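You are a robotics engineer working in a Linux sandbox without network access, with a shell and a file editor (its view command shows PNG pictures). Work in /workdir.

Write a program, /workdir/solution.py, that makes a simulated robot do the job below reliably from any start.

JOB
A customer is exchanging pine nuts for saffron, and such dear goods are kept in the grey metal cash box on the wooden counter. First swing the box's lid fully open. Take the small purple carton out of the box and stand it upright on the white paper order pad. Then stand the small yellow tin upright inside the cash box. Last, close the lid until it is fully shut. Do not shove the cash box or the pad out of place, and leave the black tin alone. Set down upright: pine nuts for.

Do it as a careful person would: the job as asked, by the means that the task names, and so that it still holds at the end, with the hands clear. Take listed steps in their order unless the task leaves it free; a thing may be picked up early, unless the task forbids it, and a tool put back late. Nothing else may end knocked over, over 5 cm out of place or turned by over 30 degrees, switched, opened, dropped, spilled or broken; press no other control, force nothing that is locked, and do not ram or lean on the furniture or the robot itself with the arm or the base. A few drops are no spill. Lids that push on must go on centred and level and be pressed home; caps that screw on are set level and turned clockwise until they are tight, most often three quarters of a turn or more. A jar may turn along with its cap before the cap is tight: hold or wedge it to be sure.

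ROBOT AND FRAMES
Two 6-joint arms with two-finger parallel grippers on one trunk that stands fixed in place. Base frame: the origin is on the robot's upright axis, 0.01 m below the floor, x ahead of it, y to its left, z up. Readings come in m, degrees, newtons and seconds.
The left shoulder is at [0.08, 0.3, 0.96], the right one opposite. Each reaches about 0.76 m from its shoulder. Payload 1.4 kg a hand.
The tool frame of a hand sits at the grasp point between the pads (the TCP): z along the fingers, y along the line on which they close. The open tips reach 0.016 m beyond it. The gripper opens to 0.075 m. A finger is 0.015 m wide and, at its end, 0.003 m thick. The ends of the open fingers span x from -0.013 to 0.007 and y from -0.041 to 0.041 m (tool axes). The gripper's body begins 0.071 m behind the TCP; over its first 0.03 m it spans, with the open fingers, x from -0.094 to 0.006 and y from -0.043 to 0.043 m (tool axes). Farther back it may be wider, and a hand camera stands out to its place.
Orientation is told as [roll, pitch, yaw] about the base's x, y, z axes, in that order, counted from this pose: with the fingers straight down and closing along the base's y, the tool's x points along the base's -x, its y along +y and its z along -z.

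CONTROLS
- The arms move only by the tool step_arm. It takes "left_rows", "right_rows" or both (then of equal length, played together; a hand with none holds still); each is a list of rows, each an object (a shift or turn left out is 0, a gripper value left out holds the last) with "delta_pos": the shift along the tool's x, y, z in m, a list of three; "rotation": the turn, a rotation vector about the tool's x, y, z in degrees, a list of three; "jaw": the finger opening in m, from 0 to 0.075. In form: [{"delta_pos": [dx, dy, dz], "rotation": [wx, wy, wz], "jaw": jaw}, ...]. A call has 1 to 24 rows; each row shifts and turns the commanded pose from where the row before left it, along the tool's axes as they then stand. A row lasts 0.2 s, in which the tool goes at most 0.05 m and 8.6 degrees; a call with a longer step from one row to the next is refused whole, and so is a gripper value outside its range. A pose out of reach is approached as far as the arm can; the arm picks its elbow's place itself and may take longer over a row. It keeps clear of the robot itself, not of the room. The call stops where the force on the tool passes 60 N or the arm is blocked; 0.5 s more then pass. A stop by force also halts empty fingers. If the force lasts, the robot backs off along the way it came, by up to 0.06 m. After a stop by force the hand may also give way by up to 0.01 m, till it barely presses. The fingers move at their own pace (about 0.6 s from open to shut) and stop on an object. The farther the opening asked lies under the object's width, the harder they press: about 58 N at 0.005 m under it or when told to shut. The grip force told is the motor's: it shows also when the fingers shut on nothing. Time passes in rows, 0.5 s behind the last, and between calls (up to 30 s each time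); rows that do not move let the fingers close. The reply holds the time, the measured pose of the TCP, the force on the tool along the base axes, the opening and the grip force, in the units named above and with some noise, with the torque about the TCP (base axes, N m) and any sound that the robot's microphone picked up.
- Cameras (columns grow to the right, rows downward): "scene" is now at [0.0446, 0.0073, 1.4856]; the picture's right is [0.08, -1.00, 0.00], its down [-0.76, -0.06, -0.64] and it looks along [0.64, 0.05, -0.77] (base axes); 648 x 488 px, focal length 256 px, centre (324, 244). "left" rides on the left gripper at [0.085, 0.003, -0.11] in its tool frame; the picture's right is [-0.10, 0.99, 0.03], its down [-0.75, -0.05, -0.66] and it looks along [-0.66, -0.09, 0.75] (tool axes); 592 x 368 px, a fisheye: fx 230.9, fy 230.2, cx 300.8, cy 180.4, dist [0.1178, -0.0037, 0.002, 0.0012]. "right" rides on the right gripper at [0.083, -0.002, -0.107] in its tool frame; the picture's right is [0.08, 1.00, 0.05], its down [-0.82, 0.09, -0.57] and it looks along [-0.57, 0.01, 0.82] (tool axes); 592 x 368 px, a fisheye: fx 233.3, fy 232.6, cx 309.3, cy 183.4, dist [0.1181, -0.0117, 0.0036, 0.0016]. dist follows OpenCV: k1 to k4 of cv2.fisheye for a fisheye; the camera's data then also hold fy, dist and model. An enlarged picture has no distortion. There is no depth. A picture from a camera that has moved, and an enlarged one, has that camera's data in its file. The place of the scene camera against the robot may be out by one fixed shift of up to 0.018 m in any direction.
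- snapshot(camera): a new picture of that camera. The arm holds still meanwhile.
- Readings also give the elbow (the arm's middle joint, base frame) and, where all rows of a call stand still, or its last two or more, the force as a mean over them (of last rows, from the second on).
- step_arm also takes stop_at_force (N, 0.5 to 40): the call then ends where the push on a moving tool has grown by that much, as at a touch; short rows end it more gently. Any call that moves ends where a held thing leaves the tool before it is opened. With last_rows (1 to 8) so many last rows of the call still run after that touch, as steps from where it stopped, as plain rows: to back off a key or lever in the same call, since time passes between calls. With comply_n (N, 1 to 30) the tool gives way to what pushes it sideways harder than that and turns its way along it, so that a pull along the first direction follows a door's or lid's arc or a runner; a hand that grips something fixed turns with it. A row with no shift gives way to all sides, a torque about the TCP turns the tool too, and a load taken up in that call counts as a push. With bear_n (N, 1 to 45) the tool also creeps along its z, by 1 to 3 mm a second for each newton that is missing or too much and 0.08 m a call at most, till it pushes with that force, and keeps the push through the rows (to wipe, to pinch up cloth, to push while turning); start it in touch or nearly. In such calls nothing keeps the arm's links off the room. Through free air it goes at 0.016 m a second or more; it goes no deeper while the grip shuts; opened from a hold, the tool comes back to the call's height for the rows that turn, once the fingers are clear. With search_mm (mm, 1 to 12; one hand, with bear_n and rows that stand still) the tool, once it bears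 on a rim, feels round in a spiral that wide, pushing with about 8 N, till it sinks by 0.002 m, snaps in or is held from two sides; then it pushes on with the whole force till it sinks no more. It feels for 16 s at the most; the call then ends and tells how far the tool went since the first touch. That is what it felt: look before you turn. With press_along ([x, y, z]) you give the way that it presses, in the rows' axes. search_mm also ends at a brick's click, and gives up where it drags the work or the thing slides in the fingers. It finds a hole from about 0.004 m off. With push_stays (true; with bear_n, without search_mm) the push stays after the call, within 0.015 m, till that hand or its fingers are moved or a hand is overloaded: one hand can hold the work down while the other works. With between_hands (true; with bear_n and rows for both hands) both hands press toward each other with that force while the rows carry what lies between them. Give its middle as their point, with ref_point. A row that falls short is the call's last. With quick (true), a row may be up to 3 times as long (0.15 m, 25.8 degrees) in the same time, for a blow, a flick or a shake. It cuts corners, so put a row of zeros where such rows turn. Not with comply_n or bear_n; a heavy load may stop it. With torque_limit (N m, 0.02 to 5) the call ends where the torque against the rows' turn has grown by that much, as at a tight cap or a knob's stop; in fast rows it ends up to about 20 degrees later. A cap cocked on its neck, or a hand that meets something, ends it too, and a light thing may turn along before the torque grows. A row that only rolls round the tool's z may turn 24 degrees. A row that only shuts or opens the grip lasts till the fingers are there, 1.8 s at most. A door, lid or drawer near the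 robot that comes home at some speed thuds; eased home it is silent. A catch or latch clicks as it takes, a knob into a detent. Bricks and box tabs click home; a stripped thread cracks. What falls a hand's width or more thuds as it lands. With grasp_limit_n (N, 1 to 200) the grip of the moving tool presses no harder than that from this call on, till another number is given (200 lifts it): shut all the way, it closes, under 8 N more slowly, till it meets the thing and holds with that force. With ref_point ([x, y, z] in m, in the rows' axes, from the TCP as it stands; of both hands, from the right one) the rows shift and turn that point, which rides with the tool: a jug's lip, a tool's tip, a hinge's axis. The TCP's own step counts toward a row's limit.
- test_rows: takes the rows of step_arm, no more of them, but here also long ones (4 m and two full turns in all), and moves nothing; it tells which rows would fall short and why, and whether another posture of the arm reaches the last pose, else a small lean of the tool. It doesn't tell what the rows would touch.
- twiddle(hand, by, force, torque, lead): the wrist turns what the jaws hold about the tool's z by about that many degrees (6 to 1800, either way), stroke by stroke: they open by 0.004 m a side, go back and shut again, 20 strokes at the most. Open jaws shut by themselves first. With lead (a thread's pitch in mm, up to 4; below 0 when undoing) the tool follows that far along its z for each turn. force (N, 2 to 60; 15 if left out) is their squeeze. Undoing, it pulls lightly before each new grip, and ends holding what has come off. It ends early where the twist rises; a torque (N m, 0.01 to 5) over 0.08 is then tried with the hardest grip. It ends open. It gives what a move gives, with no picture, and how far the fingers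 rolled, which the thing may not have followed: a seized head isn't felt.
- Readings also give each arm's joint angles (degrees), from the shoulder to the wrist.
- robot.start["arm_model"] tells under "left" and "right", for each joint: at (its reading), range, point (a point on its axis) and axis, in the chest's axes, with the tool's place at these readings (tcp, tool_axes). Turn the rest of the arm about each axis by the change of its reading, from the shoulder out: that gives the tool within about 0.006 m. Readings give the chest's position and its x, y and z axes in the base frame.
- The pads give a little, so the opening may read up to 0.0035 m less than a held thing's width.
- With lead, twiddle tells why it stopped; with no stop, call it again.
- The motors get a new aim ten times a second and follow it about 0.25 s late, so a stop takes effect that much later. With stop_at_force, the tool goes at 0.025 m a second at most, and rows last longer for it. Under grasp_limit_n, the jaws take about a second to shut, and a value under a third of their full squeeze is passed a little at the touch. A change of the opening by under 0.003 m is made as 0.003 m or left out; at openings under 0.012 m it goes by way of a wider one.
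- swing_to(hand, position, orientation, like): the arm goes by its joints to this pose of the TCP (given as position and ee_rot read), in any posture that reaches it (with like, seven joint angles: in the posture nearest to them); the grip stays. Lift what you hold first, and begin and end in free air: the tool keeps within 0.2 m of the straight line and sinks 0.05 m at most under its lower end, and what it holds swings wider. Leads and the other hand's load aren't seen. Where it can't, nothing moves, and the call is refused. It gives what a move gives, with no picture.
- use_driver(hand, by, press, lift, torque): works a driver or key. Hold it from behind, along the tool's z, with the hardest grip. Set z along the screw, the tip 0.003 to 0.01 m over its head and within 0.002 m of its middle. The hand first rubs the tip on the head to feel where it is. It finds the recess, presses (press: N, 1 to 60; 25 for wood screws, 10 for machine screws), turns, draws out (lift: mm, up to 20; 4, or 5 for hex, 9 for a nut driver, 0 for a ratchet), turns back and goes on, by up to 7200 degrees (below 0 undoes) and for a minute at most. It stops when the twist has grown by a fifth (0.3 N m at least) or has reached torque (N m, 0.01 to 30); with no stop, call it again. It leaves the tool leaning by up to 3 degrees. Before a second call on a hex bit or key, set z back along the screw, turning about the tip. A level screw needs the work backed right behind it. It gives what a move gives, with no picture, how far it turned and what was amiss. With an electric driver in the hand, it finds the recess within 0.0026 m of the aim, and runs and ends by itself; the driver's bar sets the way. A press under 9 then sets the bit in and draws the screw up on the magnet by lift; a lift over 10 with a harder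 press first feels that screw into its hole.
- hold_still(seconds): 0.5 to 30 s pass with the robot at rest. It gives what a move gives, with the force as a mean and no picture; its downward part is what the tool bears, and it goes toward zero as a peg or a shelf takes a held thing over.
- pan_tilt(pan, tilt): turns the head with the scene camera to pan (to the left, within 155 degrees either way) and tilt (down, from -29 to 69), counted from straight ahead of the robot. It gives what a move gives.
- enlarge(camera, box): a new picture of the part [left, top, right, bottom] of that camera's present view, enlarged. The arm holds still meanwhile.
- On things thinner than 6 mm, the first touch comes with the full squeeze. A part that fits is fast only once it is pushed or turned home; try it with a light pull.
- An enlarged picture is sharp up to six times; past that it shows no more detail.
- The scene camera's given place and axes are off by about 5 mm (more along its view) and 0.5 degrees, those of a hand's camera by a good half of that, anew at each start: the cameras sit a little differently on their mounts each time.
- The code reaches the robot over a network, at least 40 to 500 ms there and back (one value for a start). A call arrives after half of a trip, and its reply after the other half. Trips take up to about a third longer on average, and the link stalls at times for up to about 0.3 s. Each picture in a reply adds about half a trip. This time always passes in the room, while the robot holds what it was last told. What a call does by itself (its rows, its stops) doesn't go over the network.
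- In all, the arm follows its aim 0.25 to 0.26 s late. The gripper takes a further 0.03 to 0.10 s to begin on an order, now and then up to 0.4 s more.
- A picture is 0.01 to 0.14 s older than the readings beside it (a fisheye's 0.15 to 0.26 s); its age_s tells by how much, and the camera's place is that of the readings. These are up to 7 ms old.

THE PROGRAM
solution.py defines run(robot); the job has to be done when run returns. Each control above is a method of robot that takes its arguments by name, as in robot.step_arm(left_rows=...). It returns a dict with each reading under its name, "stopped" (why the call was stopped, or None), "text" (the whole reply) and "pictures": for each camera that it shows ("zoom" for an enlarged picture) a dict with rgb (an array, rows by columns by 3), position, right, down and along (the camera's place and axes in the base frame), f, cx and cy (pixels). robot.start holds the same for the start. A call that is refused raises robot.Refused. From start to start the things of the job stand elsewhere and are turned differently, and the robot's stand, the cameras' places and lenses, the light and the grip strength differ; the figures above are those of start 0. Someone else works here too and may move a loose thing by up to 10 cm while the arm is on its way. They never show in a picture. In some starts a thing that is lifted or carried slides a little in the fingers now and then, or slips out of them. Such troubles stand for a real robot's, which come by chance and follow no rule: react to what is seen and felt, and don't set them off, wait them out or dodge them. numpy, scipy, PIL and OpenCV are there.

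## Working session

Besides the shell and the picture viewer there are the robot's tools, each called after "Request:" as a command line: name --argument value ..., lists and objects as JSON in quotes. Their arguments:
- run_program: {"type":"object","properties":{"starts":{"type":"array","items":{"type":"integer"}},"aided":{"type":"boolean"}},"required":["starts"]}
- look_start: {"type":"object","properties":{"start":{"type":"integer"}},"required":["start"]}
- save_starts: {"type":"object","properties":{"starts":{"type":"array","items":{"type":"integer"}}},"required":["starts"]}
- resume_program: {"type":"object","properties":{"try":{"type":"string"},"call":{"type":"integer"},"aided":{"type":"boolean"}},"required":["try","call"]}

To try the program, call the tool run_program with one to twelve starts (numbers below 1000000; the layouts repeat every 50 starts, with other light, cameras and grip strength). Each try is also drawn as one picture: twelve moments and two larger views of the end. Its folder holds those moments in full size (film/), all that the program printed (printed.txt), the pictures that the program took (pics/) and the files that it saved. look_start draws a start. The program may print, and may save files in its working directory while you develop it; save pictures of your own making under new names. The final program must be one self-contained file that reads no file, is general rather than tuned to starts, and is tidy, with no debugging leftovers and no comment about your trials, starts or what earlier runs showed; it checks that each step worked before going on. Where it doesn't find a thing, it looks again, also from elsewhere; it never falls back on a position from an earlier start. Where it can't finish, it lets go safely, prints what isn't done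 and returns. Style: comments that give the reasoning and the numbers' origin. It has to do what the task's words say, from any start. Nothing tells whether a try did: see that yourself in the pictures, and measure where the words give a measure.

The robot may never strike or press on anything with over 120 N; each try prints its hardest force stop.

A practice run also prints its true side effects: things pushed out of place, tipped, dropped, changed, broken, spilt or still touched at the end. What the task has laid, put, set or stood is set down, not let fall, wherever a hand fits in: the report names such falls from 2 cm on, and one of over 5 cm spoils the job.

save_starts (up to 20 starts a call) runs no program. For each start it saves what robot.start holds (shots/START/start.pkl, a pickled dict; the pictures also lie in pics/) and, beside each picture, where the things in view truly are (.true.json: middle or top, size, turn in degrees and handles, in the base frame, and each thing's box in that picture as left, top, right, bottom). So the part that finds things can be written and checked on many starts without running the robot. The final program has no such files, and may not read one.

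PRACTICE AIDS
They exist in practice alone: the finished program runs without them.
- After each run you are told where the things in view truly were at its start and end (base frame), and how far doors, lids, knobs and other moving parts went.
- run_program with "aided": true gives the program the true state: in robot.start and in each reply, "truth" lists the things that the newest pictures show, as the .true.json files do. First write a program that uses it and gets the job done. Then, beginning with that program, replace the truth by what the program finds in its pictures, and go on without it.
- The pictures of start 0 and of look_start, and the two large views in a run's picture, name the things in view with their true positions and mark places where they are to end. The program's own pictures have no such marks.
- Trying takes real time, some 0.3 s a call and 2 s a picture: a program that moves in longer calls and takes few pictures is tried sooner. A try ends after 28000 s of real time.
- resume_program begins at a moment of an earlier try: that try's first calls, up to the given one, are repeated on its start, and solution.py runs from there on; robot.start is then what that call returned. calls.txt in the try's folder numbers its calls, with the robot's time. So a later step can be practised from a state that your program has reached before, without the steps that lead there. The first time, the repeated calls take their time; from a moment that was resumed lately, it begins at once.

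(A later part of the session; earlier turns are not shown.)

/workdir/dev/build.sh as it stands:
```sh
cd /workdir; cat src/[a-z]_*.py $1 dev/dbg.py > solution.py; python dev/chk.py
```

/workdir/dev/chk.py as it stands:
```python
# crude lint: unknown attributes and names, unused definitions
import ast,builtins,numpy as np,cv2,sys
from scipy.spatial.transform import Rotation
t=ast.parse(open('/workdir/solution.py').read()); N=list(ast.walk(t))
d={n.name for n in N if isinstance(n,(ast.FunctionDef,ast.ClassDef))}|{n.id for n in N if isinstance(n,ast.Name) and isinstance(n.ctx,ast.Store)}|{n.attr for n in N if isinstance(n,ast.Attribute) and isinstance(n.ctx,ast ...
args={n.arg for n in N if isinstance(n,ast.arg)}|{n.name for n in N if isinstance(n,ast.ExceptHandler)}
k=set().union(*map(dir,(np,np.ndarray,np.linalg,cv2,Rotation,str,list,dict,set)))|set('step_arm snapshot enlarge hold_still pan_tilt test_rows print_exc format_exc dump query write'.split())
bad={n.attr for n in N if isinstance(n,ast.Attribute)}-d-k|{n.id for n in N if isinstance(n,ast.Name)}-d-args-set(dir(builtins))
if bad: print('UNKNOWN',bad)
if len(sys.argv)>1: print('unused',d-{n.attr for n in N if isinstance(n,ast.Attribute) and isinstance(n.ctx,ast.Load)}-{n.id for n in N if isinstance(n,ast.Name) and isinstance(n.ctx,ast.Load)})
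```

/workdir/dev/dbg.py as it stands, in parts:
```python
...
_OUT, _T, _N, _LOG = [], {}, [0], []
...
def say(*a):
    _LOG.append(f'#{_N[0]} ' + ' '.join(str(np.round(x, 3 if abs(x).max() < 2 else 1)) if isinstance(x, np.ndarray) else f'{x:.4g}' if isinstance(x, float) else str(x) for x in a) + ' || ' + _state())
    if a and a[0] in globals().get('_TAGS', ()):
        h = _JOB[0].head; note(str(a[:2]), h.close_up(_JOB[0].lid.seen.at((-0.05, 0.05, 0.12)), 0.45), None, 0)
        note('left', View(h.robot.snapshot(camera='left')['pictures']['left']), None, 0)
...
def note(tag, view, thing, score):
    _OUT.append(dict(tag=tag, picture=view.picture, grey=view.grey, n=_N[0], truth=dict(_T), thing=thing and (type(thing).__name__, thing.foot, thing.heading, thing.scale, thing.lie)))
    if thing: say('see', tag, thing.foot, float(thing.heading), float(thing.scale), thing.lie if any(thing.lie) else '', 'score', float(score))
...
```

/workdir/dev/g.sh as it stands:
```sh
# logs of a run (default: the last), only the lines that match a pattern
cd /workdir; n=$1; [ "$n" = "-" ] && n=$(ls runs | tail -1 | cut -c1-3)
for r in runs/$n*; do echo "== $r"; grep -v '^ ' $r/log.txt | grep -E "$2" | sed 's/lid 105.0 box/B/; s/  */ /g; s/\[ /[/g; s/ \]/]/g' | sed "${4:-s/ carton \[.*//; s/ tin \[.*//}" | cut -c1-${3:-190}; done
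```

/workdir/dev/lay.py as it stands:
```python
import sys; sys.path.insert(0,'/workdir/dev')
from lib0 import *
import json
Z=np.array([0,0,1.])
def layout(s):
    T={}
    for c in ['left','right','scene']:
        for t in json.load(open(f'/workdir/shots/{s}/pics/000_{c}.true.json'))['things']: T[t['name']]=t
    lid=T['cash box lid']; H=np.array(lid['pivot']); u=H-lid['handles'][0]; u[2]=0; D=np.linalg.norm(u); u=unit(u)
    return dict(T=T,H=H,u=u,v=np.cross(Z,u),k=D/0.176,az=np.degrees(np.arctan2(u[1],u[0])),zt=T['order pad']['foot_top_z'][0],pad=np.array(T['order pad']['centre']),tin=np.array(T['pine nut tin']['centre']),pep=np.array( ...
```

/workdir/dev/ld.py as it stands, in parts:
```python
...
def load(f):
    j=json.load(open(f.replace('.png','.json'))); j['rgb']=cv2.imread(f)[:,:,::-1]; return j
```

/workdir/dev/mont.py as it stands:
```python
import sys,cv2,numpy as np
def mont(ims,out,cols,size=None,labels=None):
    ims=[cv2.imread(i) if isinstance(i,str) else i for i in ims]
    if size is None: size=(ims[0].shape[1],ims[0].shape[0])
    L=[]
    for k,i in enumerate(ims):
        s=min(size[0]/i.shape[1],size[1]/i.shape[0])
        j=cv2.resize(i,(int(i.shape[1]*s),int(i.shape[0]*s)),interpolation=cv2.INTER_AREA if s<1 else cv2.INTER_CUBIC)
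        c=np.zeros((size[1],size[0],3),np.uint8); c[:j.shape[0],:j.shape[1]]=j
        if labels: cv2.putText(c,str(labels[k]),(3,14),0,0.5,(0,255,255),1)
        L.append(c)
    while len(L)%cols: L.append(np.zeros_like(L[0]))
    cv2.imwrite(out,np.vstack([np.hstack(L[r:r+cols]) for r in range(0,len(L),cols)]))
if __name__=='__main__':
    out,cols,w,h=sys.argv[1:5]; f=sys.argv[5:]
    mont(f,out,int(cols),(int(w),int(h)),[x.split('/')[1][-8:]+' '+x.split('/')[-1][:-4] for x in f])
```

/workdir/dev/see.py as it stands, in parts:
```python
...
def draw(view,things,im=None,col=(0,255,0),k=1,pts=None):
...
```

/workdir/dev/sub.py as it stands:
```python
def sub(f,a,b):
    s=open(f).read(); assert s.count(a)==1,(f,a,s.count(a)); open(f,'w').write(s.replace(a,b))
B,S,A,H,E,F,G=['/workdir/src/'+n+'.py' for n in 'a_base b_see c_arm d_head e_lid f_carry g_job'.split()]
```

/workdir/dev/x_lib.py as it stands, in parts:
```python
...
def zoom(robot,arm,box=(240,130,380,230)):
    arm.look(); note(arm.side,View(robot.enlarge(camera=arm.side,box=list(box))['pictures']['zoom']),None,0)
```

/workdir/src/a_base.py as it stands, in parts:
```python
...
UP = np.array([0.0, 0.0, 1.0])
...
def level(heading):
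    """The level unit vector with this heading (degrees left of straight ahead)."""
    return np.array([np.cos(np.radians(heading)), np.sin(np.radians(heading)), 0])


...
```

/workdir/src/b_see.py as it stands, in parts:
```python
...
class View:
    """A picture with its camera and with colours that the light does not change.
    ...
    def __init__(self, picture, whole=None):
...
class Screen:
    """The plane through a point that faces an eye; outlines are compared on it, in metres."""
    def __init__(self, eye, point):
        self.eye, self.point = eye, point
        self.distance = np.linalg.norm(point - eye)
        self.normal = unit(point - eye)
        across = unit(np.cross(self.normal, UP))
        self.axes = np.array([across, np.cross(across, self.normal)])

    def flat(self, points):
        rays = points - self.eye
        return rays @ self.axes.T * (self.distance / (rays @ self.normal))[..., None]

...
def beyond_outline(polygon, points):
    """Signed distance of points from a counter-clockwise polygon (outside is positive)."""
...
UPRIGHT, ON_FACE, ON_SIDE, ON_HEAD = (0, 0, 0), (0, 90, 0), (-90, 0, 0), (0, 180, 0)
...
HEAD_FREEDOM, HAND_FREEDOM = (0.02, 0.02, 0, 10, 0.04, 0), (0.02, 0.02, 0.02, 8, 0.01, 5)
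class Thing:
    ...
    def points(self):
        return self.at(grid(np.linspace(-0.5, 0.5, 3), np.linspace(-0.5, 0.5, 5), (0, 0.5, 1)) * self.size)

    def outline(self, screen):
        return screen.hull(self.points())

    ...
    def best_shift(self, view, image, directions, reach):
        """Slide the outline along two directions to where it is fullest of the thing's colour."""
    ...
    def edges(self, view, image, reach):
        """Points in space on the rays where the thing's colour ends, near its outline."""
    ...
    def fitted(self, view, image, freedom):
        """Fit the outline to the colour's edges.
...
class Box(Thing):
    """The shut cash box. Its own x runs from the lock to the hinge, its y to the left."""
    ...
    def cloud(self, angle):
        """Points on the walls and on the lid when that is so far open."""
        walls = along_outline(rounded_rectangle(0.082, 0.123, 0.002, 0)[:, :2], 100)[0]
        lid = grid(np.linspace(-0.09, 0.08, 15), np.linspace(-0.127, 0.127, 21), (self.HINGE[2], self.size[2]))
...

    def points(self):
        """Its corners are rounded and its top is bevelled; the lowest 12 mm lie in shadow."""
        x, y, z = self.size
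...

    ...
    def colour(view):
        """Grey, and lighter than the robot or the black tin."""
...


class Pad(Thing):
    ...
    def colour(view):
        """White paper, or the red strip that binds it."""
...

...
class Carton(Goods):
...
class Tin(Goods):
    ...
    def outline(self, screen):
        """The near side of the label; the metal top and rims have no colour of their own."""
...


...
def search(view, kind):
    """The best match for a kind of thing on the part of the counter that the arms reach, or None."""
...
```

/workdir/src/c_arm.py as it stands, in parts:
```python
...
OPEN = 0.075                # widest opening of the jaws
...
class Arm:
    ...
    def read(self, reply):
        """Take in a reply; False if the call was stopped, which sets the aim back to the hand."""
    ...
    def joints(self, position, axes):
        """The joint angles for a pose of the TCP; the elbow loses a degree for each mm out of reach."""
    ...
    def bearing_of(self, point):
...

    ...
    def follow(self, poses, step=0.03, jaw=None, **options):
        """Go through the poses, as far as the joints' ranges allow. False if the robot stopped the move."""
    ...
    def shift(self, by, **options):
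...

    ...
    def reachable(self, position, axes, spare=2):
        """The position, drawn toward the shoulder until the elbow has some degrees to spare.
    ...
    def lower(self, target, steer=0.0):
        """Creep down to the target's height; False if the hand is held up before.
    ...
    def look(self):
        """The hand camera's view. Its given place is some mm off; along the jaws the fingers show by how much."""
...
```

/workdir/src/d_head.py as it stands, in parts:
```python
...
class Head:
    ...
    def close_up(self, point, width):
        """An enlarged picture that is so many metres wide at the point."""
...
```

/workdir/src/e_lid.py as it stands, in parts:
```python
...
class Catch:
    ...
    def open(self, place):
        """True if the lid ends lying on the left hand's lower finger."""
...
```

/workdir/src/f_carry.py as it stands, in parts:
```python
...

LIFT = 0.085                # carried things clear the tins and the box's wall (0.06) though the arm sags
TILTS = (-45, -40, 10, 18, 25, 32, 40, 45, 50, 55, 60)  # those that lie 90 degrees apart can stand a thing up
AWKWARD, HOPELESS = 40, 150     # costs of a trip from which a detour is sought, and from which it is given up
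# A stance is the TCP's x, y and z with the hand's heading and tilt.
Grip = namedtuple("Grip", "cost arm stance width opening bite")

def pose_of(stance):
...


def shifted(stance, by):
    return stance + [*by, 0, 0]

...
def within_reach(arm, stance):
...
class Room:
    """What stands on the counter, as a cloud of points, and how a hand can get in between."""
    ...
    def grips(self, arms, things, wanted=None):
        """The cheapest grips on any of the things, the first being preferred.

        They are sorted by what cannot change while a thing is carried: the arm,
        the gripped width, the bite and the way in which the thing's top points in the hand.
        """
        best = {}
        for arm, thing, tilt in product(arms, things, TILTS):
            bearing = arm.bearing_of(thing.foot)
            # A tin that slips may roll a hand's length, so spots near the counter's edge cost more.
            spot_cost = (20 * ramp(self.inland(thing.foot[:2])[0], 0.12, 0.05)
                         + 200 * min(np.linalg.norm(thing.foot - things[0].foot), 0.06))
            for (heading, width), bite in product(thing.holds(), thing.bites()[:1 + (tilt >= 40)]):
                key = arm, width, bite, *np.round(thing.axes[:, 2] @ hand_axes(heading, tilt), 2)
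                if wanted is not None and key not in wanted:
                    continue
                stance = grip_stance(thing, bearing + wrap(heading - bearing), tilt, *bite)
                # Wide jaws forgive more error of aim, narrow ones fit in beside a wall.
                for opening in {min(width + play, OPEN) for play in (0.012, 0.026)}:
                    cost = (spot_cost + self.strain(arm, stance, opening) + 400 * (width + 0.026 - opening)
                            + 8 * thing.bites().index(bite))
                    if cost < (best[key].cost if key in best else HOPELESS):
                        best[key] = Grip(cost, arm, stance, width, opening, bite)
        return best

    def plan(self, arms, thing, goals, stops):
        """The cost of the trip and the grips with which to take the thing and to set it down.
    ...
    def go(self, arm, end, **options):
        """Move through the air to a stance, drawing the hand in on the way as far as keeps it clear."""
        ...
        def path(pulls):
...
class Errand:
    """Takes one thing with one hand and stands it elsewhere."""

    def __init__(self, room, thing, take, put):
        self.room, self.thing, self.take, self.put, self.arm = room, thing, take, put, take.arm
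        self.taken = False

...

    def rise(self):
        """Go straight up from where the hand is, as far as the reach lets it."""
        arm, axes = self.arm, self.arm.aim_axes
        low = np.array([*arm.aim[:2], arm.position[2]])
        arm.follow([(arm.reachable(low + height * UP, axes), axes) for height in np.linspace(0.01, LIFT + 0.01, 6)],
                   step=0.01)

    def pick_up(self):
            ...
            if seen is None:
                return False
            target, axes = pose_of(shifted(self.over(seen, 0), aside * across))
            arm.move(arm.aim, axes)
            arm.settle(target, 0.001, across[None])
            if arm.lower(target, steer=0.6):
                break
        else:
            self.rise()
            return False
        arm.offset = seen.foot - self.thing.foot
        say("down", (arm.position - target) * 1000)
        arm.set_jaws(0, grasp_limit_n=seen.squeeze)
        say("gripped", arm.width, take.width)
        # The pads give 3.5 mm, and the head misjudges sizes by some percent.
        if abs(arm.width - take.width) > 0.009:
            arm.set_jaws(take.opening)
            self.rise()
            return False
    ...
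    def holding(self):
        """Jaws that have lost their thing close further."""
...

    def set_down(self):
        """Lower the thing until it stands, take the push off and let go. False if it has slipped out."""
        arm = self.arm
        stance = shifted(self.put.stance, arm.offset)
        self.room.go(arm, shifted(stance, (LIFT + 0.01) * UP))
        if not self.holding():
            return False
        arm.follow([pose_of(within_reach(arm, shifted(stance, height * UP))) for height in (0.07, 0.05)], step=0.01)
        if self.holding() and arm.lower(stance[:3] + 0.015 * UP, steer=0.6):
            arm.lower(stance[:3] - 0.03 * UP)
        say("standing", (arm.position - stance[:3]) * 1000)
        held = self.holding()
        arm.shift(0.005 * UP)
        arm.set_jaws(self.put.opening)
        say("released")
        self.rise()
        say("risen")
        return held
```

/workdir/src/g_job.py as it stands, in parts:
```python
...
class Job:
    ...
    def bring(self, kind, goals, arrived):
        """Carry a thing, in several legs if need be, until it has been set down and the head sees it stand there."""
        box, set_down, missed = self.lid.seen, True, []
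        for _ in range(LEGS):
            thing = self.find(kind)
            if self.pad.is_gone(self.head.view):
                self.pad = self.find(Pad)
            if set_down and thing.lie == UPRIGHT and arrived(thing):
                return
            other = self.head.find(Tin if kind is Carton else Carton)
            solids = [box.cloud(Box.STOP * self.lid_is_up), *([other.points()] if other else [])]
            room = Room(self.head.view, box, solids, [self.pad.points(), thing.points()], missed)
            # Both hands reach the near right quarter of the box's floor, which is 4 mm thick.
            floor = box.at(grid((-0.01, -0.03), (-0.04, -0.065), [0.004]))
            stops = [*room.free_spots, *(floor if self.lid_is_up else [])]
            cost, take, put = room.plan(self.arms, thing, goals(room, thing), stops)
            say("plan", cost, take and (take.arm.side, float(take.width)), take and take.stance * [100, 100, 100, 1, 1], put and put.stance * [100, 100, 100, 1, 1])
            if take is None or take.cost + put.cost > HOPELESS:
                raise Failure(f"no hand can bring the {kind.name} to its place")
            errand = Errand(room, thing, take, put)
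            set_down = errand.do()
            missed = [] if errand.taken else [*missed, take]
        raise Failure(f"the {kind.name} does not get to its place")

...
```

```bash
cd /workdir; sh dev/g.sh 102 'plan|sight|held up|gripped|holding|standing|released|risen|see purple|offset|lowered|down|heard' 230 's/xxx//'; grep -n 'carton \[' runs/102_start1021/log.txt | cut -c1-260 | head -8; ls runs/101_start1021/pics/243*; cat runs/101_start1021/pics/243_right.json | tr -d ' \n'
```

```text
== runs/102_start1021
#18 plan 34.09 ('right', 0.0453) [45.7 1.7 93.7 -0. 32.] [51. -7.9 93.7 60. 32.] || lid -0.0 box 0,0 y0 t0
#21 sight [2.3 -4.8 -2.3] -0.02682 -0.02513 0.8147 0.8583 0.15 || lid -0.0 box 0,0 y0 t0
#21 offset [2.3 -4.8 -2.2] || lid -0.0 box 0,0 y0 t0
#24 sight [5.5 -0.4 -1.1] -0.06979 -0.3111 0.8191 0.8417 -1.388e-14 || lid -0.0 box 0,0 y0 t0
#38 lowered [3.5 6.7 6.1 3.5 -0.5 -1.3 -2.6 -3. -1.6 -5.4 -2.3 -3.5] || lid -0.0 box 0,0 y0 t0
#38 down [0.218 0.268 1.437] || lid -0.0 box 0,0 y0 t0
#39 gripped 0.0439 0.0453 || lid -0.0 box 0,0 y0 t0 tin [0.462, 0.016, 0.921] t0 y107
#40 holding 0.0436 || lid -0.0 box 0,0 y0 t0 tin [0.46, 0.014, 1.019] t0 y107
#41 holding 0.0436 || lid -0.0 box 0,0 y0 t0 tin [0.518, -0.079, 1.01] t3 y167
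#42 holding 0.0436 || lid -0.0 box 0,0 y0 t0 tin [0.518, -0.08, 0.956] t3 y167
#49 lowered [-9.6 -8.6 -8. -9. -8.3 -8.5 -8.3] || lid -0.0 box 0,0 y0 t0 tin [0.518, -0.08, 0.929] t3 y167
#55 held up [-7.7 -7.2 -3.5 0.2 3.8 7.7] || lid -0.0 box 0,0 y0 t0 tin [0.523, -0.076, 0.922] t4 y167
#55 standing [3.4 2.1 5.7] || lid -0.0 box 0,0 y0 t0
#55 holding 0.0436 || lid -0.0 box 0,0 y0 t0
#57 released || lid -0.0 box 0,0 y0 t0 tin [0.523, -0.077, 0.921] t0 y167
#58 risen || lid -0.0 box 0,0 y0 t0
#163 held up [6.7 7.1 7. 7. 9.2 12.9 16.7 20.7] || lid -0.0 box -2,-3 y0 t0
#215 see purple carton [0.571 0.092 0.9] 0.6101 0.9783 score 0.9333 || B 2,-4 y-1 t0
#216 plan 67.21 ('right', 0.0646) [55.9 9.2 94.5 0.6 60.] [63.5 -13.5 95.2 15. 60.] || B 2,-4 y-1 t0
#220 sight [-17.9 -0.7 -5.3] -1.65 2.035 0.6848 0.6333 -0.7 || B 2,-4 y-1 t0
#220 offset [8. -4.2 -4.] || B 2,-4 y-1 t0
#223 sight [4.8 1. -1.1] -0.1091 2.261 0.6339 0.5417 -0.2 || B 2,-4 y-1 t0
#237 lowered [-2.8 -9.3 -6.2 -7.2 -10.3 -7.6 -9.4 -8.6 -5.6 -3.] || B 2,-4 y-1 t0
#237 down [0.819 0.33 0.826] || B 2,-4 y-1 t0
#238 gripped 0.067 0.0646 || B 2,-4 y-1 t0
#239 holding 0.067 || B 2,-4 y-1 t0 carton [0.552, 0.092, 1.001] t2 y90
#240 holding 0.067 || B 2,-4 y-1 t0 carton [0.653, -0.135, 1.016] t2 y105
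#241 holding 0.067 || B 2,-4 y-1 t0 carton [0.655, -0.134, 0.978] t2 y105
#250 lowered [0.2 0.9 2.1 1. 1.6 1.] || B 2,-4 y-1 t0 carton [0.658, -0.135, 0.95] t1 y105
#258 held up [1.7 0.9 0.1 1.2 1.3 4.6 8.2 12.3] || B 2,-4 y-1 t0 carton [0.662, -0.134, 0.931] t0 y105
#258 standing [4.1 0.9 -5.7] || B 2,-4 y-1 t0
#258 holding 0.067 || B 2,-4 y-1 t0
#260 released || B 2,-4 y-1 t0 carton [0.662, -0.134, 0.93] t0 y105
#261 risen || B 2,-4 y-1 t0
#265 see purple carton [0.656 -0.13 0.9] 16.46 0.9881 score 0.9417 || B 2,-4 y-1 t0
#269 see purple carton [0.656 -0.13 0.9] 16.45 0.988 score 0.9417 || B 2,-4 y-1 t0
#269 plan 23.99 ('left', 0.0454) [51.5 -7.4 93.7 0. 55.] [58.3 9.2 94.1 -0. 55.] || B 2,-4 y-1 t0
#273 sight [-12.6 -9.7 -8.2] -0.5114 -3.144 0.7427 0.6167 5 || B 2,-4 y-1 t0
#273 offset [0.7 -3.5 -7.5] || B 2,-4 y-1 t0
#276 sight [4.9 -1.5 -1.6] 0.46 -2.896 0.8306 0.925 5 || B 2,-4 y-1 t0
#292 lowered [8.7 8.5 5. 5.5 10.8 5.1 5.3 3.6 0.4 4.4 5.2 2.1 6.4 7.6 5.6 6.8] || B 2,-4 y-1 t0
#292 down [-0.275 0.091 -0.62] || B 2,-4 y-1 t0
#293 gripped 0.0436 0.0454 || B 2,-4 y-1 t0 tin [0.523, -0.076, 0.921] t0 y167
#294 holding 0.0436 || B 2,-4 y-1 t0 tin [0.521, -0.074, 1.017] t1 y167
#295 holding 0.0436 || B 2,-4 y-1 t0 tin [0.586, 0.088, 1.011] t3 y168
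#296 holding 0.0436 || B 2,-4 y-1 t0 tin [0.586, 0.089, 0.965] t2 y167
#306 lowered [-1. 2.6 3.6 3.6 3.3 4.4 4.3 4.1] || B 2,-4 y-1 t0 tin [0.589, 0.09, 0.939] t1 y167
#313 held up [4.7 3.5 4.3 6.1 10. 14.3 18.3] || B 2,-4 y-1 t0 tin [0.595, 0.087, 0.926] t2 y167
#313 standing [5.4 -3.4 0.3] || B 2,-4 y-1 t0
#313 holding 0.0436 || B 2,-4 y-1 t0
#315 released || B 2,-4 y-1 t0 tin [0.596, 0.087, 0.925] t0 y167
#316 risen || B 2,-4 y-1 t0
#323 see purple carton [0.656 -0.13 0.9] 16.45 0.9881 score 0.9333 || B 2,-4 y-1 t0
#343 !! None ['heard: click'] || lid -0.0 box 0,-4 y0 t0 tin [0.582, 0.169, 0.925] t0 y173
#343 out heard: click || lid -0.0 box 0,-4 y0 t0
1:#7 see order pad [ 0.646 -0.132  0.9  ] 67.88 0.9587  score 0.775 || lid -0.0 box 0,0 y0 t0 carton [0.579, 0.096, 0.926] t0 y91 tin [0.464, 0.016, 0.921] t0 y107
31:#100 touched 4.8 [18.1 -1.4 -1.8] || lid -0.0 box 4,-1 y0 t0 carton [0.583, 0.095, 0.926] t0 y91
39:#145 touched 1.6 [20.8  3.3  0.8] || lid -0.0 box 7,1 y-1 t0 carton [0.586, 0.097, 0.926] t0 y90
40:#146 lip 0.0076 [0.6 3.  0.4] || lid 0.0 box 9,1 y-1 t1 carton [0.588, 0.097, 0.928] t1 y90
41:#153 drawn [-13.9  -3.8  -2.8] 0.0076 || lid 0.0 box -2,-3 y0 t0 carton [0.577, 0.092, 0.926] t0 y91
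48:#175 seat 5 [ 5.5  9.5 -3.9] || lid 0.1 box -2,-3 y0 t0 carton [0.578, 0.092, 0.926] t0 y91
55:#189 propped [17.4 -4.4 11.3] [ 5.5 -1.7 28.8] 0.0076 || lid 9.0 box 0,-4 y-1 t0 carton [0.579, 0.092, 0.926] t0 y90
56:#191 gone 1 || lid 9.4 box 0,-4 y-1 t0 carton [0.58, 0.092, 0.926] t0 y90
runs/101_start1021/pics/243_right.json
runs/101_start1021/pics/243_right.png
{"position":[0.4238,0.0354,0.9894],"right":[-0.0701,0.9954,-0.0651],"down":[0.0167,0.0664,0.9976],"along":[0.9974,0.0688,-0.0212],"f":249.3,"cx":297.7,"cy":180.6,"fy":248.5,"dist":[0.1299,-0.0116,-0.0001,0.0008],"model":"fisheye","age_s":0.24}
```

```bash
cd /workdir; cat > solution.py <<'E'
def run(robot):
    r = robot.hold_still(seconds=0.5)
    print({k: r[k] for k in ("right_position", "right_ee_rot", "right_width", "right_joint angles")})
    r = robot.enlarge(camera="scene", box=[190, 130, 370, 265])
    for t in r.get("truth", []):
        if t["name"] in ("cash box", "saffron carton"): print(t["name"], t["centre"], t["tilt"], t["yaw"])
    robot.snapshot(camera="right")
E
ls dev/x_*
```

```text
dev/x_arc.py
dev/x_boxes.py
dev/x_corner.py
dev/x_drop.py
dev/x_flick.py
dev/x_fric.py
dev/x_hand.py
dev/x_hold.py
dev/x_lib.py
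dev/x_lock.py
dev/x_look.py
dev/x_nail.py
dev/x_open.py
dev/x_pics.py
dev/x_probe.py
dev/x_rise.py
dev/x_shots.py
dev/x_stiff.py
dev/x_test.py
dev/x_var.py
```

Request:
resume_program --try "101_start1021" --call 234 --aided true

```text
start 1021: the program crashed; ended at 269 s after 2 calls; force stops 0; side effects: zafferano is still touched; picture: runs/103_start1021/film.png
truly, at the start (base frame, m): cash box lid middle [0.597, 0.096, 0.967], turned to -0.0 degrees (shut 0.0, open 105.0); saffron carton middle [0.579, 0.096, 0.926], turned 91.0 degrees; order pad middle [0.656, -0.136, 0.896], turned -22.0 degrees; pine nut tin middle [0.464, 0.016, 0.921], turned 107.0 degrees; pepper tin middle [0.467, -0.293, 0.921], turned 41.0 degrees; cash box middle [0.599, 0.096, 0.918], turned -89.0 degrees; cash register void key middle [0.697, -0.336, 1.06], slid to -0.0 (shut 0.0, open 0.004); cash register drawer release key middle [0.698, -0.388, 1.06], slid to -0.0 (shut 0.0, open 0.004); cash register drawer middle [0.709, -0.486, 0.926], slid to 0.0 (shut 0.0, open 0.24)
truly, at the end (base frame, m): cash box lid middle [0.73, 0.093, 1.023], turned to 105.0 degrees (shut 0.0, open 105.0); saffron carton middle [0.566, 0.038, 0.989], turned 89.0 degrees; order pad middle [0.656, -0.136, 0.896], turned -22.0 degrees; pine nut tin middle [0.523, -0.075, 0.921], turned 167.0 degrees; cash box top [0.602, 0.094, 0.896], turned -90.0 degrees; cash box middle [0.602, 0.094, 0.918], turned -90.0 degrees; cash register void key middle [0.697, -0.336, 1.06], slid to -0.0 (shut 0.0, open 0.004); cash register bag key middle [0.747, -0.335, 1.06], slid to -0.0 (shut 0.0, open 0.004); cash register granita key middle [0.797, -0.334, 1.06], slid to -0.0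 (shut 0.0, open 0.004); cash register drawer release key middle [0.698, -0.388, 1.06], slid to -0.0 (shut 0.0, open 0.004)
truly, parts that move: cash box lid turns from 0 (shut) to 105 (open) degrees: -0 at the start, -0 to 105 on the way, 105 at the end; cash register void key slides from 0 (shut) to 4 (open) mm: -0 at the start, -0 to -0 on the way, -0 at the end; cash register drawer release key slides from 0 (shut) to 4 (open) mm: -0 at the start, -0 to -0 on the way, -0 at the end; cash register drawer slides from 0 (shut) to 240 (open) mm: 0 at the start, 0 to 0 on the way, 0 at the end; cash register total key slides from 0 (shut) to 4 (open) mm: -0 at the start, -0 to -0 on the way, -0 at the end; cash register bag key slides from 0 (shut) to 4 (open) mm: -0 at the start, -0 to -0 on the way, -0 at the end; cash register granita key slides from 0 (shut) to 4 (open) mm: -0 at the start, -0 to -0 on the way, -0 at the end; cash register juice key slides from 0 (shut) to 4 (open) mm: -0 at the start, -0 to -0 on the way, -0 at the end
{'right_position': [0.5658, 0.0335, 1.0264], 'right_ee_rot': [-0.6, -54.6, -0.6], 'right_width': 0.066, 'right_joint angles': [40.4, 52.6, 0.0, 30.5, 50.5, 122.8, 26.8]}
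saffron carton [0.566, 0.038, 0.989] 35 89.0
Traceback (most recent call last):
  File "solution.py", line 6, in run
    if t["name"] in ("cash box", "saffron carton"): print(t["name"], t["centre"], t["tilt"], t["yaw"])
                                                                     ~^^^^^^^^^^
KeyError: 'centre'
```

```bash
cd /workdir; ls runs/103_start1021/pics runs/103_start1021/film; python - <<'E'
import cv2,sys,glob; sys.path.insert(0,'dev')
from mont import mont
f=sorted(glob.glob('runs/103_start1021/pics/*zoom.png'))[-1:]
ims=[cv2.imread(k) for k in f]; F=cv2.imread('runs/103_start1021/film.png'); ims.append(F[-400:,640:][::-1,::-1].copy())
mont(ims,'pics/m.png',2,(640,440),['zoom','hand'])
E
```

```text
runs/103_start1021/film:
00_0s.png
01_16s.png
02_46s.png
03_62s.png
04_78s.png
05_94s.png
06_109s.png
07_133s.png
08_160s.png
09_190s.png
10_229s.png
11_269s.png

runs/103_start1021/pics:
268_zoom.json
268_zoom.png
```

View /workdir/pics/m.png

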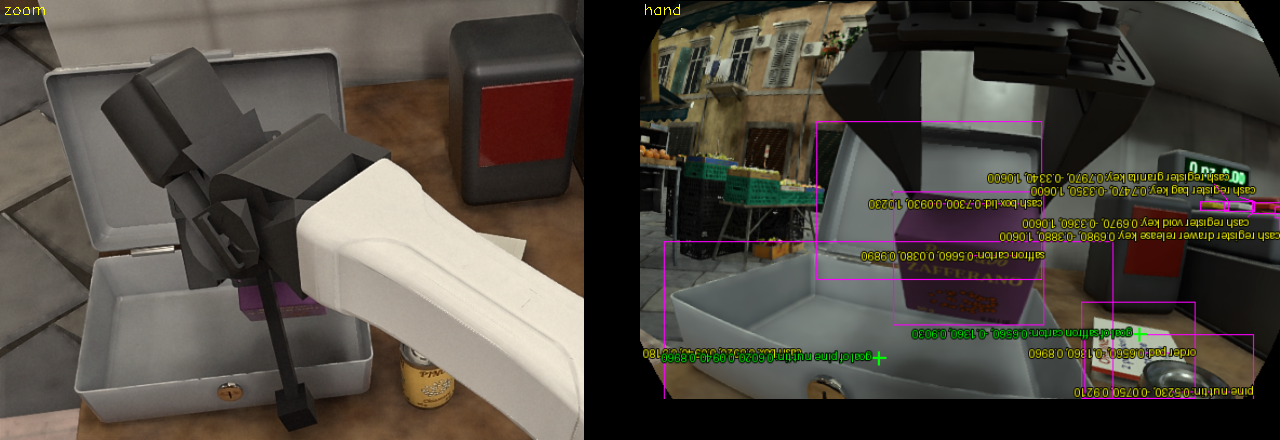

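```bash
cd /workdir; cat > dev/hang.py <<'E'
import re,glob,sys
for r in sorted(x for g in sys.argv[1:] for x in glob.glob('/workdir/runs/'+g+'*')):
    try: L=open(r+'/log.txt').read().splitlines()
    except: continue
    cur=None; out=[]; S={}
    for l in L:
        for n in('carton','tin'):
            m=re.search(r'\|\|.* '+n+r' \[(.*?)\] t(\d+)',l)
            if m: S[n]=([float(x) for x in m[1].split(',')],int(m[2]))
        if ' plan ' in l:
            m=re.search(r"\('(\w+)', ([\d.]+)\) \[(.*?)\]",l)
            if not m: continue
            w=float(m[2]); st=[float(x) for x in m[3].split()]
            n='carton' if w>0.061 or w<0.038 else 'tin'
            cur=dict(n=n,s=f"{n[0]}{m[1][0]}{'*' if n=='carton' and st[2]>94.15 else ''}",z0=None,t=[],z=[]); out.append(cur)
        elif cur and ' gripped ' in l: cur['z0']=S[cur['n']][0][2]
        elif cur and re.search(' (holding|standing) ',l) and cur['z0']:
            cur['t'].append(S[cur['n']][1]); cur['z'].append(round((S[cur['n']][0][2]-cur['z0'])*1000))
    print(r[14:17],r.split('start')[1],' | '.join(f"{c['s']} z{c['z'][0]},{c['z'][1] if len(c['z'])>1 else ''} t{','.join(map(str,c['t'][:4]))}" for c in out if c['z']))
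E
python dev/hang.py 09[3-9] 102
```

```text
093 104 
094 103 cr z78,106 t2,3,3,3 | tl z94,90 t2,3,3,2
094 104 cl* z74,74 t3,4,3,1 | tl z98,111 t1,1,3,0
094 107 cr z79,92 t1,2,2,2 | tr z83,97 t2,4,5,4
094 113 cl z90,91 t1,5,5,4 | cr z94,101 t2,1,2,0 | tl z98,104 t2,3,4,3
094 116 
094 117 cl z94,94 t1,1,3,0 | cr z77,96 t2,2,3,0 | tr z77,81 t4,4,4,3
094 118 cr* z80,104 t1,2,2,2 | tl z95,107 t1,1,1,2
094 119 tr z87,89 t0,1,1,1 | cr* z0, t0 | cr* z93,97 t1,2,1,0 | tl z64,71 t1,1,1,1
095 116 
095 120 cr z93,102 t1,2,2,1 | tl z84,104 t0,1,2,2
095 121 tr z96,95 t0,1,2,2 | cl z98,95 t0,0,2,0 | cr z83,108 t3,3,3,3 | tr z77,98 t3,1,2,1
095 122 tr z96,90 t1,1,1,3 | cr z82,107 t1,2,2,2 | tl z82,-3 t1,90
095 123 tr z94,96 t1,0,2,1 | cr z96,98 t2,4,4,2 | tr z0, t0 | tr z86,99 t2,1,3,1
095 124 
095 125 cr z101,98 t0,2,1,1 | tr z85,100 t2,1,3,0
095 128 tr z93,95 t0,1,2,2 | cr z96,93 t0,2,2,1 | tr z78,90 t3,2,2,1
096 116 cr z96,100 t1,3,4,4 | tr z81,88 t3,3,4,0
096 122 tr z95,97 t0,0,1,1 | cr z83,111 t0,4,3,10 | tr z81,96 t2,1,4,1
096 124 cr* z93,95 t2,3,2,0 | tr z80,96 t2,2,4,1
096 126 cl z88,93 t1,1,3,0 | cr* z82,113 t2,2,2,3 | tl z101,105 t2,2,1,3
096 129 tr z94,94 t1,0,1,1 | tl z0,0 t0,0,0,0 | cr z90,103 t2,1,3,1 | tl z79,93 t1,0,1,0
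096 131 cr* z80,97 t3,1,2,2 | tl z88,85 t1,2,2,1
096 132 cr z80,107 t1,2,2,2 | tl z89,100 t1,0,2,1
096 133 tr z95,94 t0,1,1,3 | cr z95,98 t1,2,2,2 | tr z86,103 t2,1,3,0
097 134 cr z100,108 t1,3,3,4 | tr z81,88 t2,2,3,1
097 135 cr z92,91 t4,2,1,1 | tl z95,105 t1,1,2,1
097 136 cr z79,101 t15,15,13,3 | tl z93,100 t1,1,2,1
097 137 cr z94,100 t1,3,4,1 | tr z83,104 t2,1,2,1
097 138 tr z93,95 t0,1,1,0 | cr z97,98 t1,1,1,0 | tr z86,96 t2,2,2,2
097 139 cr z97,104 t1,1,2,1
097 140 cr* z97,107 t6,6,6,6 | tl z91,87 t2,3,3,1
097 141 cr z95,106 t3,5,4,4 | tr z89,93 t1,1,2,1
099 134 cr z95,104 t1,1,3,2 | tr z83,89 t2,2,4,1
099 139 cr z84,98 t2,7,6,6 | tr z86,99 t2,3,4,3
099 142 tr z0,0 t0,0,0,0 | tl z93,99 t1,1,3,0
099 143 cr z80,96 t1,2,2,2 | tr z80,97 t3,4,5,3
099 145 cr z95,109 t4,3,3,4 | tr z86,98 t3,2,3,1
099 146 cr* z83,107 t0,2,2,2 | tr z88,84 t2,3,4,1
099 148 cr z96,108 t0,2,1,2 | tr z92,103 t1,1,2,0
099 149 cr z98,108 t1,0,2,1 | tr z56,70 t1,1,2,1
102 1021 tr z98,89 t0,3,3,4 | cr* z75,90 t2,2,2,0 | tl z96,90 t1,3,2,2
```

```bash
cd /workdir; cat > dev/x_hang.py <<'E'
def run(robot):
    job = Job(robot); arm = job.right
    def show(tag):
        arm.look(); t = _T['saffron carton']
        print(tag, arm.position, arm.width, t['centre'], t['tilt'], (np.array(t['centre']) - arm.position) * 1000)
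    job.head.look(); job.head.close_up(arm.position, 0.25); show('gripped'); print(_T['saffron carton'], arm.joints(arm.position, arm.axes))
    for k in range(5):
        arm.shift(0.018 * UP, step=0.01); show(k)
E
sh dev/build.sh dev/x_hang.py
```

```text
UNKNOWN {'_JOB'}
```

Request:
resume_program --try "101_start1021" --call 233 --aided true

```text
start 1021: the program ran to its end; ended at 278 s after 20 calls; force stops 0; side effects: zafferano tipped; picture: runs/104_start1021/film.png
truly, at the start (base frame, m): cash box lid middle [0.597, 0.096, 0.967], turned to -0.0 degrees (shut 0.0, open 105.0); saffron carton middle [0.579, 0.096, 0.926], turned 91.0 degrees; order pad middle [0.656, -0.136, 0.896], turned -22.0 degrees; pine nut tin middle [0.464, 0.016, 0.921], turned 107.0 degrees; pepper tin middle [0.467, -0.293, 0.921], turned 41.0 degrees; cash box middle [0.599, 0.096, 0.918], turned -89.0 degrees; cash register void key middle [0.697, -0.336, 1.06], slid to -0.0 (shut 0.0, open 0.004); cash register drawer release key middle [0.698, -0.388, 1.06], slid to -0.0 (shut 0.0, open 0.004); cash register drawer middle [0.709, -0.486, 0.926], slid to 0.0 (shut 0.0, open 0.24)
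truly, at the end (base frame, m): cash box lid middle [0.73, 0.093, 1.023], turned to 105.0 degrees (shut 0.0, open 105.0); saffron carton middle [0.561, 0.04, 0.913], turned 90.0 degrees; order pad middle [0.656, -0.136, 0.896], turned -22.0 degrees; pine nut tin middle [0.523, -0.075, 0.921], turned 167.0 degrees; cash box top [0.602, 0.094, 0.896], turned -90.0 degrees; cash box middle [0.602, 0.094, 0.918], turned -90.0 degrees; cash register void key middle [0.697, -0.336, 1.06], slid to -0.0 (shut 0.0, open 0.004); cash register bag key middle [0.747, -0.335, 1.06], slid to -0.0 (shut 0.0, open 0.004); cash register granita key middle [0.797, -0.334, 1.06], slid to -0.0 (shut 0.0, open 0.004)
truly, parts that move: cash box lid turns from 0 (shut) to 105 (open) degrees: -0 at the start, -0 to 105 on the way, 105 at the end; cash register void key slides from 0 (shut) to 4 (open) mm: -0 at the start, -0 to -0 on the way, -0 at the end; cash register drawer release key slides from 0 (shut) to 4 (open) mm: -0 at the start, -0 to -0 on the way, -0 at the end; cash register drawer slides from 0 (shut) to 240 (open) mm: 0 at the start, 0 to 0 on the way, 0 at the end; cash register total key slides from 0 (shut) to 4 (open) mm: -0 at the start, -0 to -0 on the way, -0 at the end; cash register bag key slides from 0 (shut) to 4 (open) mm: -0 at the start, -0 to -0 on the way, -0 at the end; cash register granita key slides from 0 (shut) to 4 (open) mm: -0 at the start, -0 to -0 on the way, -0 at the end; cash register juice key slides from 0 (shut) to 4 (open) mm: -0 at the start, -0 to -0 on the way, -0 at the end
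gripped [0.569 0.035 0.932] 0.0667 [0.56, 0.04, 0.926] 0 [-8.6  4.5 -6.1]
{'name': 'saffron carton', 'centre': [0.56, 0.04, 0.926], 'size': [0.067, 0.036, 0.061], 'yaw': 90.0, 'tilt': 0, 'foot_top_z': [0.896, 0.957]} [ 40.39   47.416  62.42   22.409 -33.058  26.899]
0 [0.565 0.033 0.935] 0.0667 [0.556, 0.037, 0.929] 2 [-8.8  4.5 -6. ]
1 [0.566 0.033 0.953] 0.0667 [0.557, 0.038, 0.946] 2 [-8.9  4.9 -6.5]
2 [0.567 0.035 0.975] 0.0396 [0.561, 0.04, 0.913] 90 [ -5.9   5.  -62. ]
3 [0.568 0.035 1.   ] 0.0 [0.561, 0.04, 0.913] 90 [ -6.7   5.3 -86.7]
4 [0.567 0.035 1.018] 0.0 [0.561, 0.04, 0.913] 90 [  -5.7    5.3 -105.2]
```

```bash
cd /workdir; cat > /tmp/e.py <<'E'
exec(open('dev/sub.py').read())
sub(F,'''LIFT = 0.085                # carried things clear the tins and the box's wall (0.06) though the arm sags
''','''LIFT = 0.085                # a well held thing clears the tins and the box's wall (0.06) though the arm sags
CARRY = 0.125               # and this high, so does one that has slid down to the fingertips
''')
sub(F,'''"cost arm stance width opening bite")''','''"cost arm thing stance width opening bite")''')
sub(F,'''Grip(cost, arm, stance, width''','''Grip(cost, arm, thing, stance, width''')
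sub(F,'''    def __init__(self, room, thing, take, put):
        self.room, self.thing, self.take, self.put, self.arm = room, thing, take, put, take.arm
''','''    def __init__(self, room, take, put):
        self.room, self.take, self.put, self.arm, self.thing = room, take, put, take.arm, take.thing
''')
sub(G,'Errand(room, thing, take, put)','Errand(room, take, put)')
sub(F,'''        arm.follow([(arm.reachable(low + height * UP, axes), axes) for height in np.linspace(0.01, LIFT + 0.01, 6)],
                   step=0.01)
''','''        arm.follow([(arm.reachable(low + height * UP, axes), axes) for height in np.linspace(0.01, top, 7)], step=0.01)
''')
sub(F,'''    def rise(self):''','''    def rise(self, top=LIFT + 0.01):''')
sub(F,'''        self.rise()
        return True
''','''        self.rise(CARRY)
        return True
''')
sub(F,'''    def set_down(self):
''','''    def sway(self):
        """How far the top of the carried thing overhangs its foot, where that could topple it.

        That is a carton which has turned in the jaws toward its broad face; it falls from 30 degrees on.
        """
        arm, thing, heading = self.arm, self.put.thing, self.put.stance[3]
        if thing.lie != UPRIGHT or self.put.width < 1.5 * min(thing.extent):
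            return np.zeros(3)
        view = arm.look()
        image, plane = thing.colour(view), np.array([level(heading), UP])

        def match(lean):
            held = type(thing)(arm.position - 0.05 * UP, heading, arm.width / thing.size[1], (0, lean, 0))
            return held.best_shift(view, image, plane, 0.04)[0] + 0.05 * (abs(lean) <= 10)

        lean = max(range(-40, 41, 10), key=match)
        note("sway", view, None, 0)
        say("sway", lean, np.array([match(lean) for lean in range(-40, 41, 10)]) * 100)
        return thing.height * np.sin(np.radians(lean)) * (abs(lean) > 10) * level(heading)

    def set_down(self):
''')
sub(F,'''        self.room.go(arm, shifted(stance, (LIFT + 0.01) * UP))
        if not self.holding():
            return False
        arm.follow([pose_of(within_reach(arm, shifted(stance, height * UP))) for height in (0.07, 0.05)], step=0.01)
        if self.holding() and arm.lower(stance[:3] + 0.015 * UP, steer=0.6):
            arm.lower(stance[:3] - 0.03 * UP)
        say("standing", (arm.position - stance[:3]) * 1000)
''','''        self.room.go(arm, shifted(stance, CARRY * UP))
        if not self.holding():
            return False
        sway = self.sway()
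        stance = shifted(stance, sway)
        arm.follow([pose_of(within_reach(arm, shifted(stance, height * UP))) for height in (0.09, 0.07, 0.055)],
                   step=0.01)
        if self.holding() and arm.lower(stance[:3] + 0.015 * UP, steer=0.6):
            arm.lower(stance[:3] - 0.03 * UP)
        say("standing", (arm.position - stance[:3]) * 1000)
        if sway.any():
            # Tip it upright about the edge on which it has landed.
            arm.shift(-sway - sway @ sway / (2 * self.put.thing.height) * UP, step=0.003)
            say("righted", (arm.position - stance[:3]) * 1000)
''')
E
python /tmp/e.py
cat > dev/x_hang.py <<'E'
def run(robot):
    job = Job(robot); arm = job.right; arm.offset = np.array([0.014, -0.005, -0.005])
    job.head.look(); box = Box([0.593, 0.094, 0.9], 0.5, 0.98); pad = Pad([0.646, -0.132, 0.9], 67.9, 0.96); c = Carton([0.551, 0.04, 0.9], 0.6, 0.978)
    room = Room(job.head.view, box, [box.cloud(105)], [pad.points(), c.points()]); room.points = box.cloud(105)
    n = -level(arm.bearing_of(pad.foot))
    cost, take, put = room.plan(job.arms, c, [pad.foot + pad.height * UP + b * n for b in (0, .01, .02)], [])
    print(cost, take.stance, put.stance, take.bite)
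    e = Errand(room, take, put); e.rise(0.03); print(e.set_down()); room.go(arm, arm.home, jaw=OPEN); job.head.look()
E
sh dev/build.sh dev/x_hang.py
```

```text
UNKNOWN {'_JOB'}
```

Request:
resume_program --try "101_start1021" --call 234 --aided true

```text
start 1021: the program ran to its end; ended at 294 s after 18 calls; force stops 0; side effects: zafferano tipped; picture: runs/105_start1021/film.png
truly, at the start (base frame, m): cash box lid middle [0.597, 0.096, 0.967], turned to -0.0 degrees (shut 0.0, open 105.0); saffron carton middle [0.579, 0.096, 0.926], turned 91.0 degrees; order pad middle [0.656, -0.136, 0.896], turned -22.0 degrees; pine nut tin middle [0.464, 0.016, 0.921], turned 107.0 degrees; pepper tin middle [0.467, -0.293, 0.921], turned 41.0 degrees; cash box middle [0.599, 0.096, 0.918], turned -89.0 degrees; cash register void key middle [0.697, -0.336, 1.06], slid to -0.0 (shut 0.0, open 0.004); cash register drawer release key middle [0.698, -0.388, 1.06], slid to -0.0 (shut 0.0, open 0.004); cash register drawer middle [0.709, -0.486, 0.926], slid to 0.0 (shut 0.0, open 0.24)
truly, at the end (base frame, m): cash box lid middle [0.73, 0.093, 1.023], turned to 105.0 degrees (shut 0.0, open 105.0); saffron carton middle [0.64, -0.14, 0.918], turned 104.0 degrees; order pad middle [0.656, -0.136, 0.896], turned -22.0 degrees; pine nut tin middle [0.523, -0.075, 0.921], turned 167.0 degrees; cash box top [0.602, 0.094, 0.896], turned -90.0 degrees; pepper tin middle [0.467, -0.293, 0.921], turned 41.0 degrees; cash register drawer release key middle [0.698, -0.388, 1.06], slid to -0.0 (shut 0.0, open 0.004); cash register total key middle [0.7, -0.492, 1.06], slid to -0.0 (shut 0.0, open 0.004); cash register void key middle [0.697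, -0.336, 1.06], slid to -0.0 (shut 0.0, open 0.004)
truly, parts that move: cash box lid turns from 0 (shut) to 105 (open) degrees: -0 at the start, -0 to 105 on the way, 105 at the end; cash register void key slides from 0 (shut) to 4 (open) mm: -0 at the start, -0 to -0 on the way, -0 at the end; cash register drawer release key slides from 0 (shut) to 4 (open) mm: -0 at the start, -0 to -0 on the way, -0 at the end; cash register drawer slides from 0 (shut) to 240 (open) mm: 0 at the start, 0 to 0 on the way, 0 at the end; cash register bag key slides from 0 (shut) to 4 (open) mm: -0 at the start, -0 to -0 on the way, -0 at the end; cash register granita key slides from 0 (shut) to 4 (open) mm: -0 at the start, -0 to -0 on the way, -0 at the end; cash register juice key slides from 0 (shut) to 4 (open) mm: -0 at the start, -0 to -0 on the way, -0 at the end; cash register wine key slides from 0 (shut) to 4 (open) mm: -0 at the start, -0 to -0 on the way, -0 at the end
78.06353848919483 [ 0.555  0.04   0.937  0.6   55.   ] [ 0.65  -0.131  0.944 15.    55.   ] (0.004, 0.022)
True
```

```bash
cd /workdir; sh dev/g.sh - '.' 230 's/xxx//'
```

```text
== runs/105_start1021
#3 go 9 0.09 || B 0,0 y0 t0 carton [0.55, 0.039, 1.006] t34 y89 tin [0.523, -0.075, 0.921] t0 y167
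#4 holding 0.066 || B 0,0 y0 t0 carton [0.666, -0.134, 1.034] t36 y104
#6 sway 0 [87.1 87.3 78.6 84.4 89.5 80.8 77.5 73.7 69.9] || B 0,0 y0 t0
#7 holding 0.066 || B 0,0 y0 t0 carton [0.664, -0.134, 0.94] t34 y104
#12 held up [-16.8 -12.5 -10.2 -6.2 -2.4] || B 0,0 y0 t0 carton [0.668, -0.133, 0.935] t35 y104
#12 standing [1.7 1. 32.6] || B 0,0 y0 t0
#12 holding 0.066 || B 0,0 y0 t0
#14 released || B 0,0 y0 t0 carton [0.64, -0.14, 0.918] t90 y104
#15 risen || B 0,0 y0 t0
#15 go 20 0.2 || B 0,0 y0 t0
#18 end || B 0,0 y0 t0
```

```bash
cd /workdir/dev; cat > t46.py <<'E'
from see import *
o=pickle.load(open('/workdir/runs/105_start1021/out.pkl','rb')); e=[e for e in o if e['tag']=='sway'][0]; v=View(e['picture']); img=Carton.colour(v)
ims=[];names=[]
for lean in range(-40,41,10):
    s,t=Carton([0.666,-0.136,1.01],15,0.066/0.066,(0,lean,0)).best_shift(v,img,np.array([level(15),UP]),0.04)
    f,sh=t.fitted(v,img,(0.02,0.02,0.02,3,0.01,3)); sc=Screen(v.eye,f.middle); g=beyond_outline(f.outline(sc),sc.flat(f.edges(v,img,0.004)))
    print(lean,round(s,2),round(sh,2),f.middle*1000,(abs(g)<0.0006).sum(),round(f.best_shift(v,img,np.eye(3)[:2],0)[0],2))
    if lean in(-30,0,30): ims.append(draw(v,[f],k=2)[:400,300:900][::-1,::-1].copy()); names.append(str(lean))
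mont(ims,'/workdir/pics/m.png',3,(560,373),names)
E
python t46.py
```

```text
-40 0.93 0.98 [ 668.17 -134.54 1032.17] 83 0.92
-30 0.89 0.93 [ 670.04 -134.01 1032.12] 64 0.92
-20 0.87 0.71 [ 677.69 -133.89 1032.21] 67 0.78
-10 0.82 0.67 [ 676.54 -132.65 1033.86] 64 0.79
0 0.83 0.68 [ 671.45 -133.68 1036.36] 59 0.87
10 0.83 0.64 [ 673.6  -133.18 1033.98] 60 0.83
20 0.78 0.59 [ 672.72 -134.64 1032.27] 59 0.81
30 0.76 0.59 [ 674.48 -135.98 1031.59] 60 0.72
40 0.74 0.63 [ 678.09 -136.27 1032.07] 62 0.7
```

View /workdir/pics/m.png

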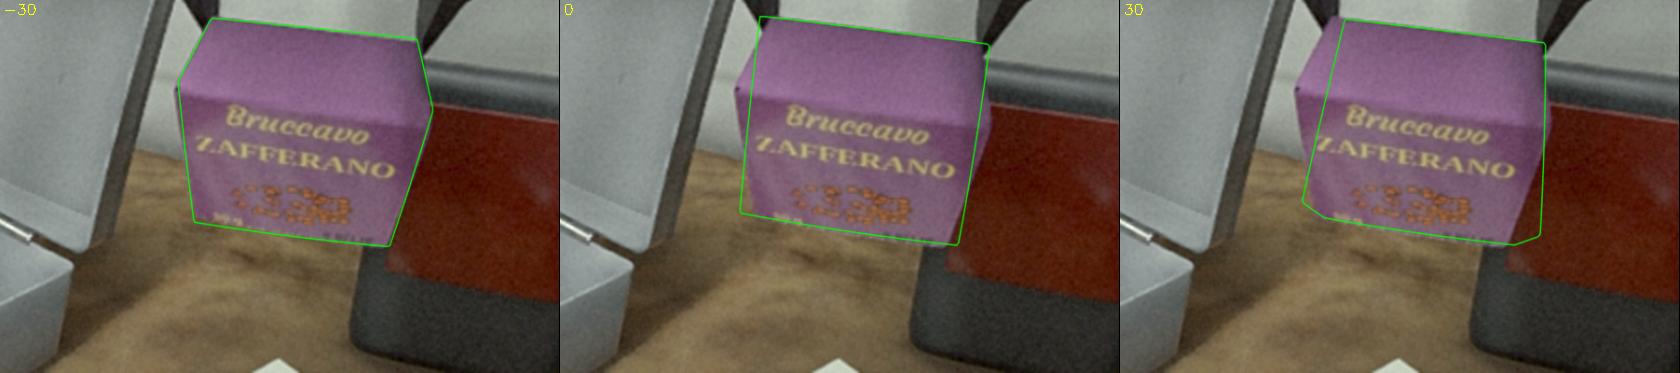

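```bash
cd /workdir; cat > /tmp/e.py <<'E'
exec(open('dev/sub.py').read())
sub(F,'''            return held.best_shift(view, image, plane, 0.04)[0] + 0.05 * (abs(lean) <= 10)
''','''            held = held.best_shift(view, image, plane, 0.04)[1]
            return held.fitted(view, image, HAND_FREEDOM)[1] - 0.002 * abs(lean)
''')
sub(F,'(0.09, 0.07, 0.055)','(0.1, 0.08, 0.065)')
E
python /tmp/e.py; sh dev/build.sh dev/x_hang.py
```

```text
UNKNOWN {'_JOB'}
```

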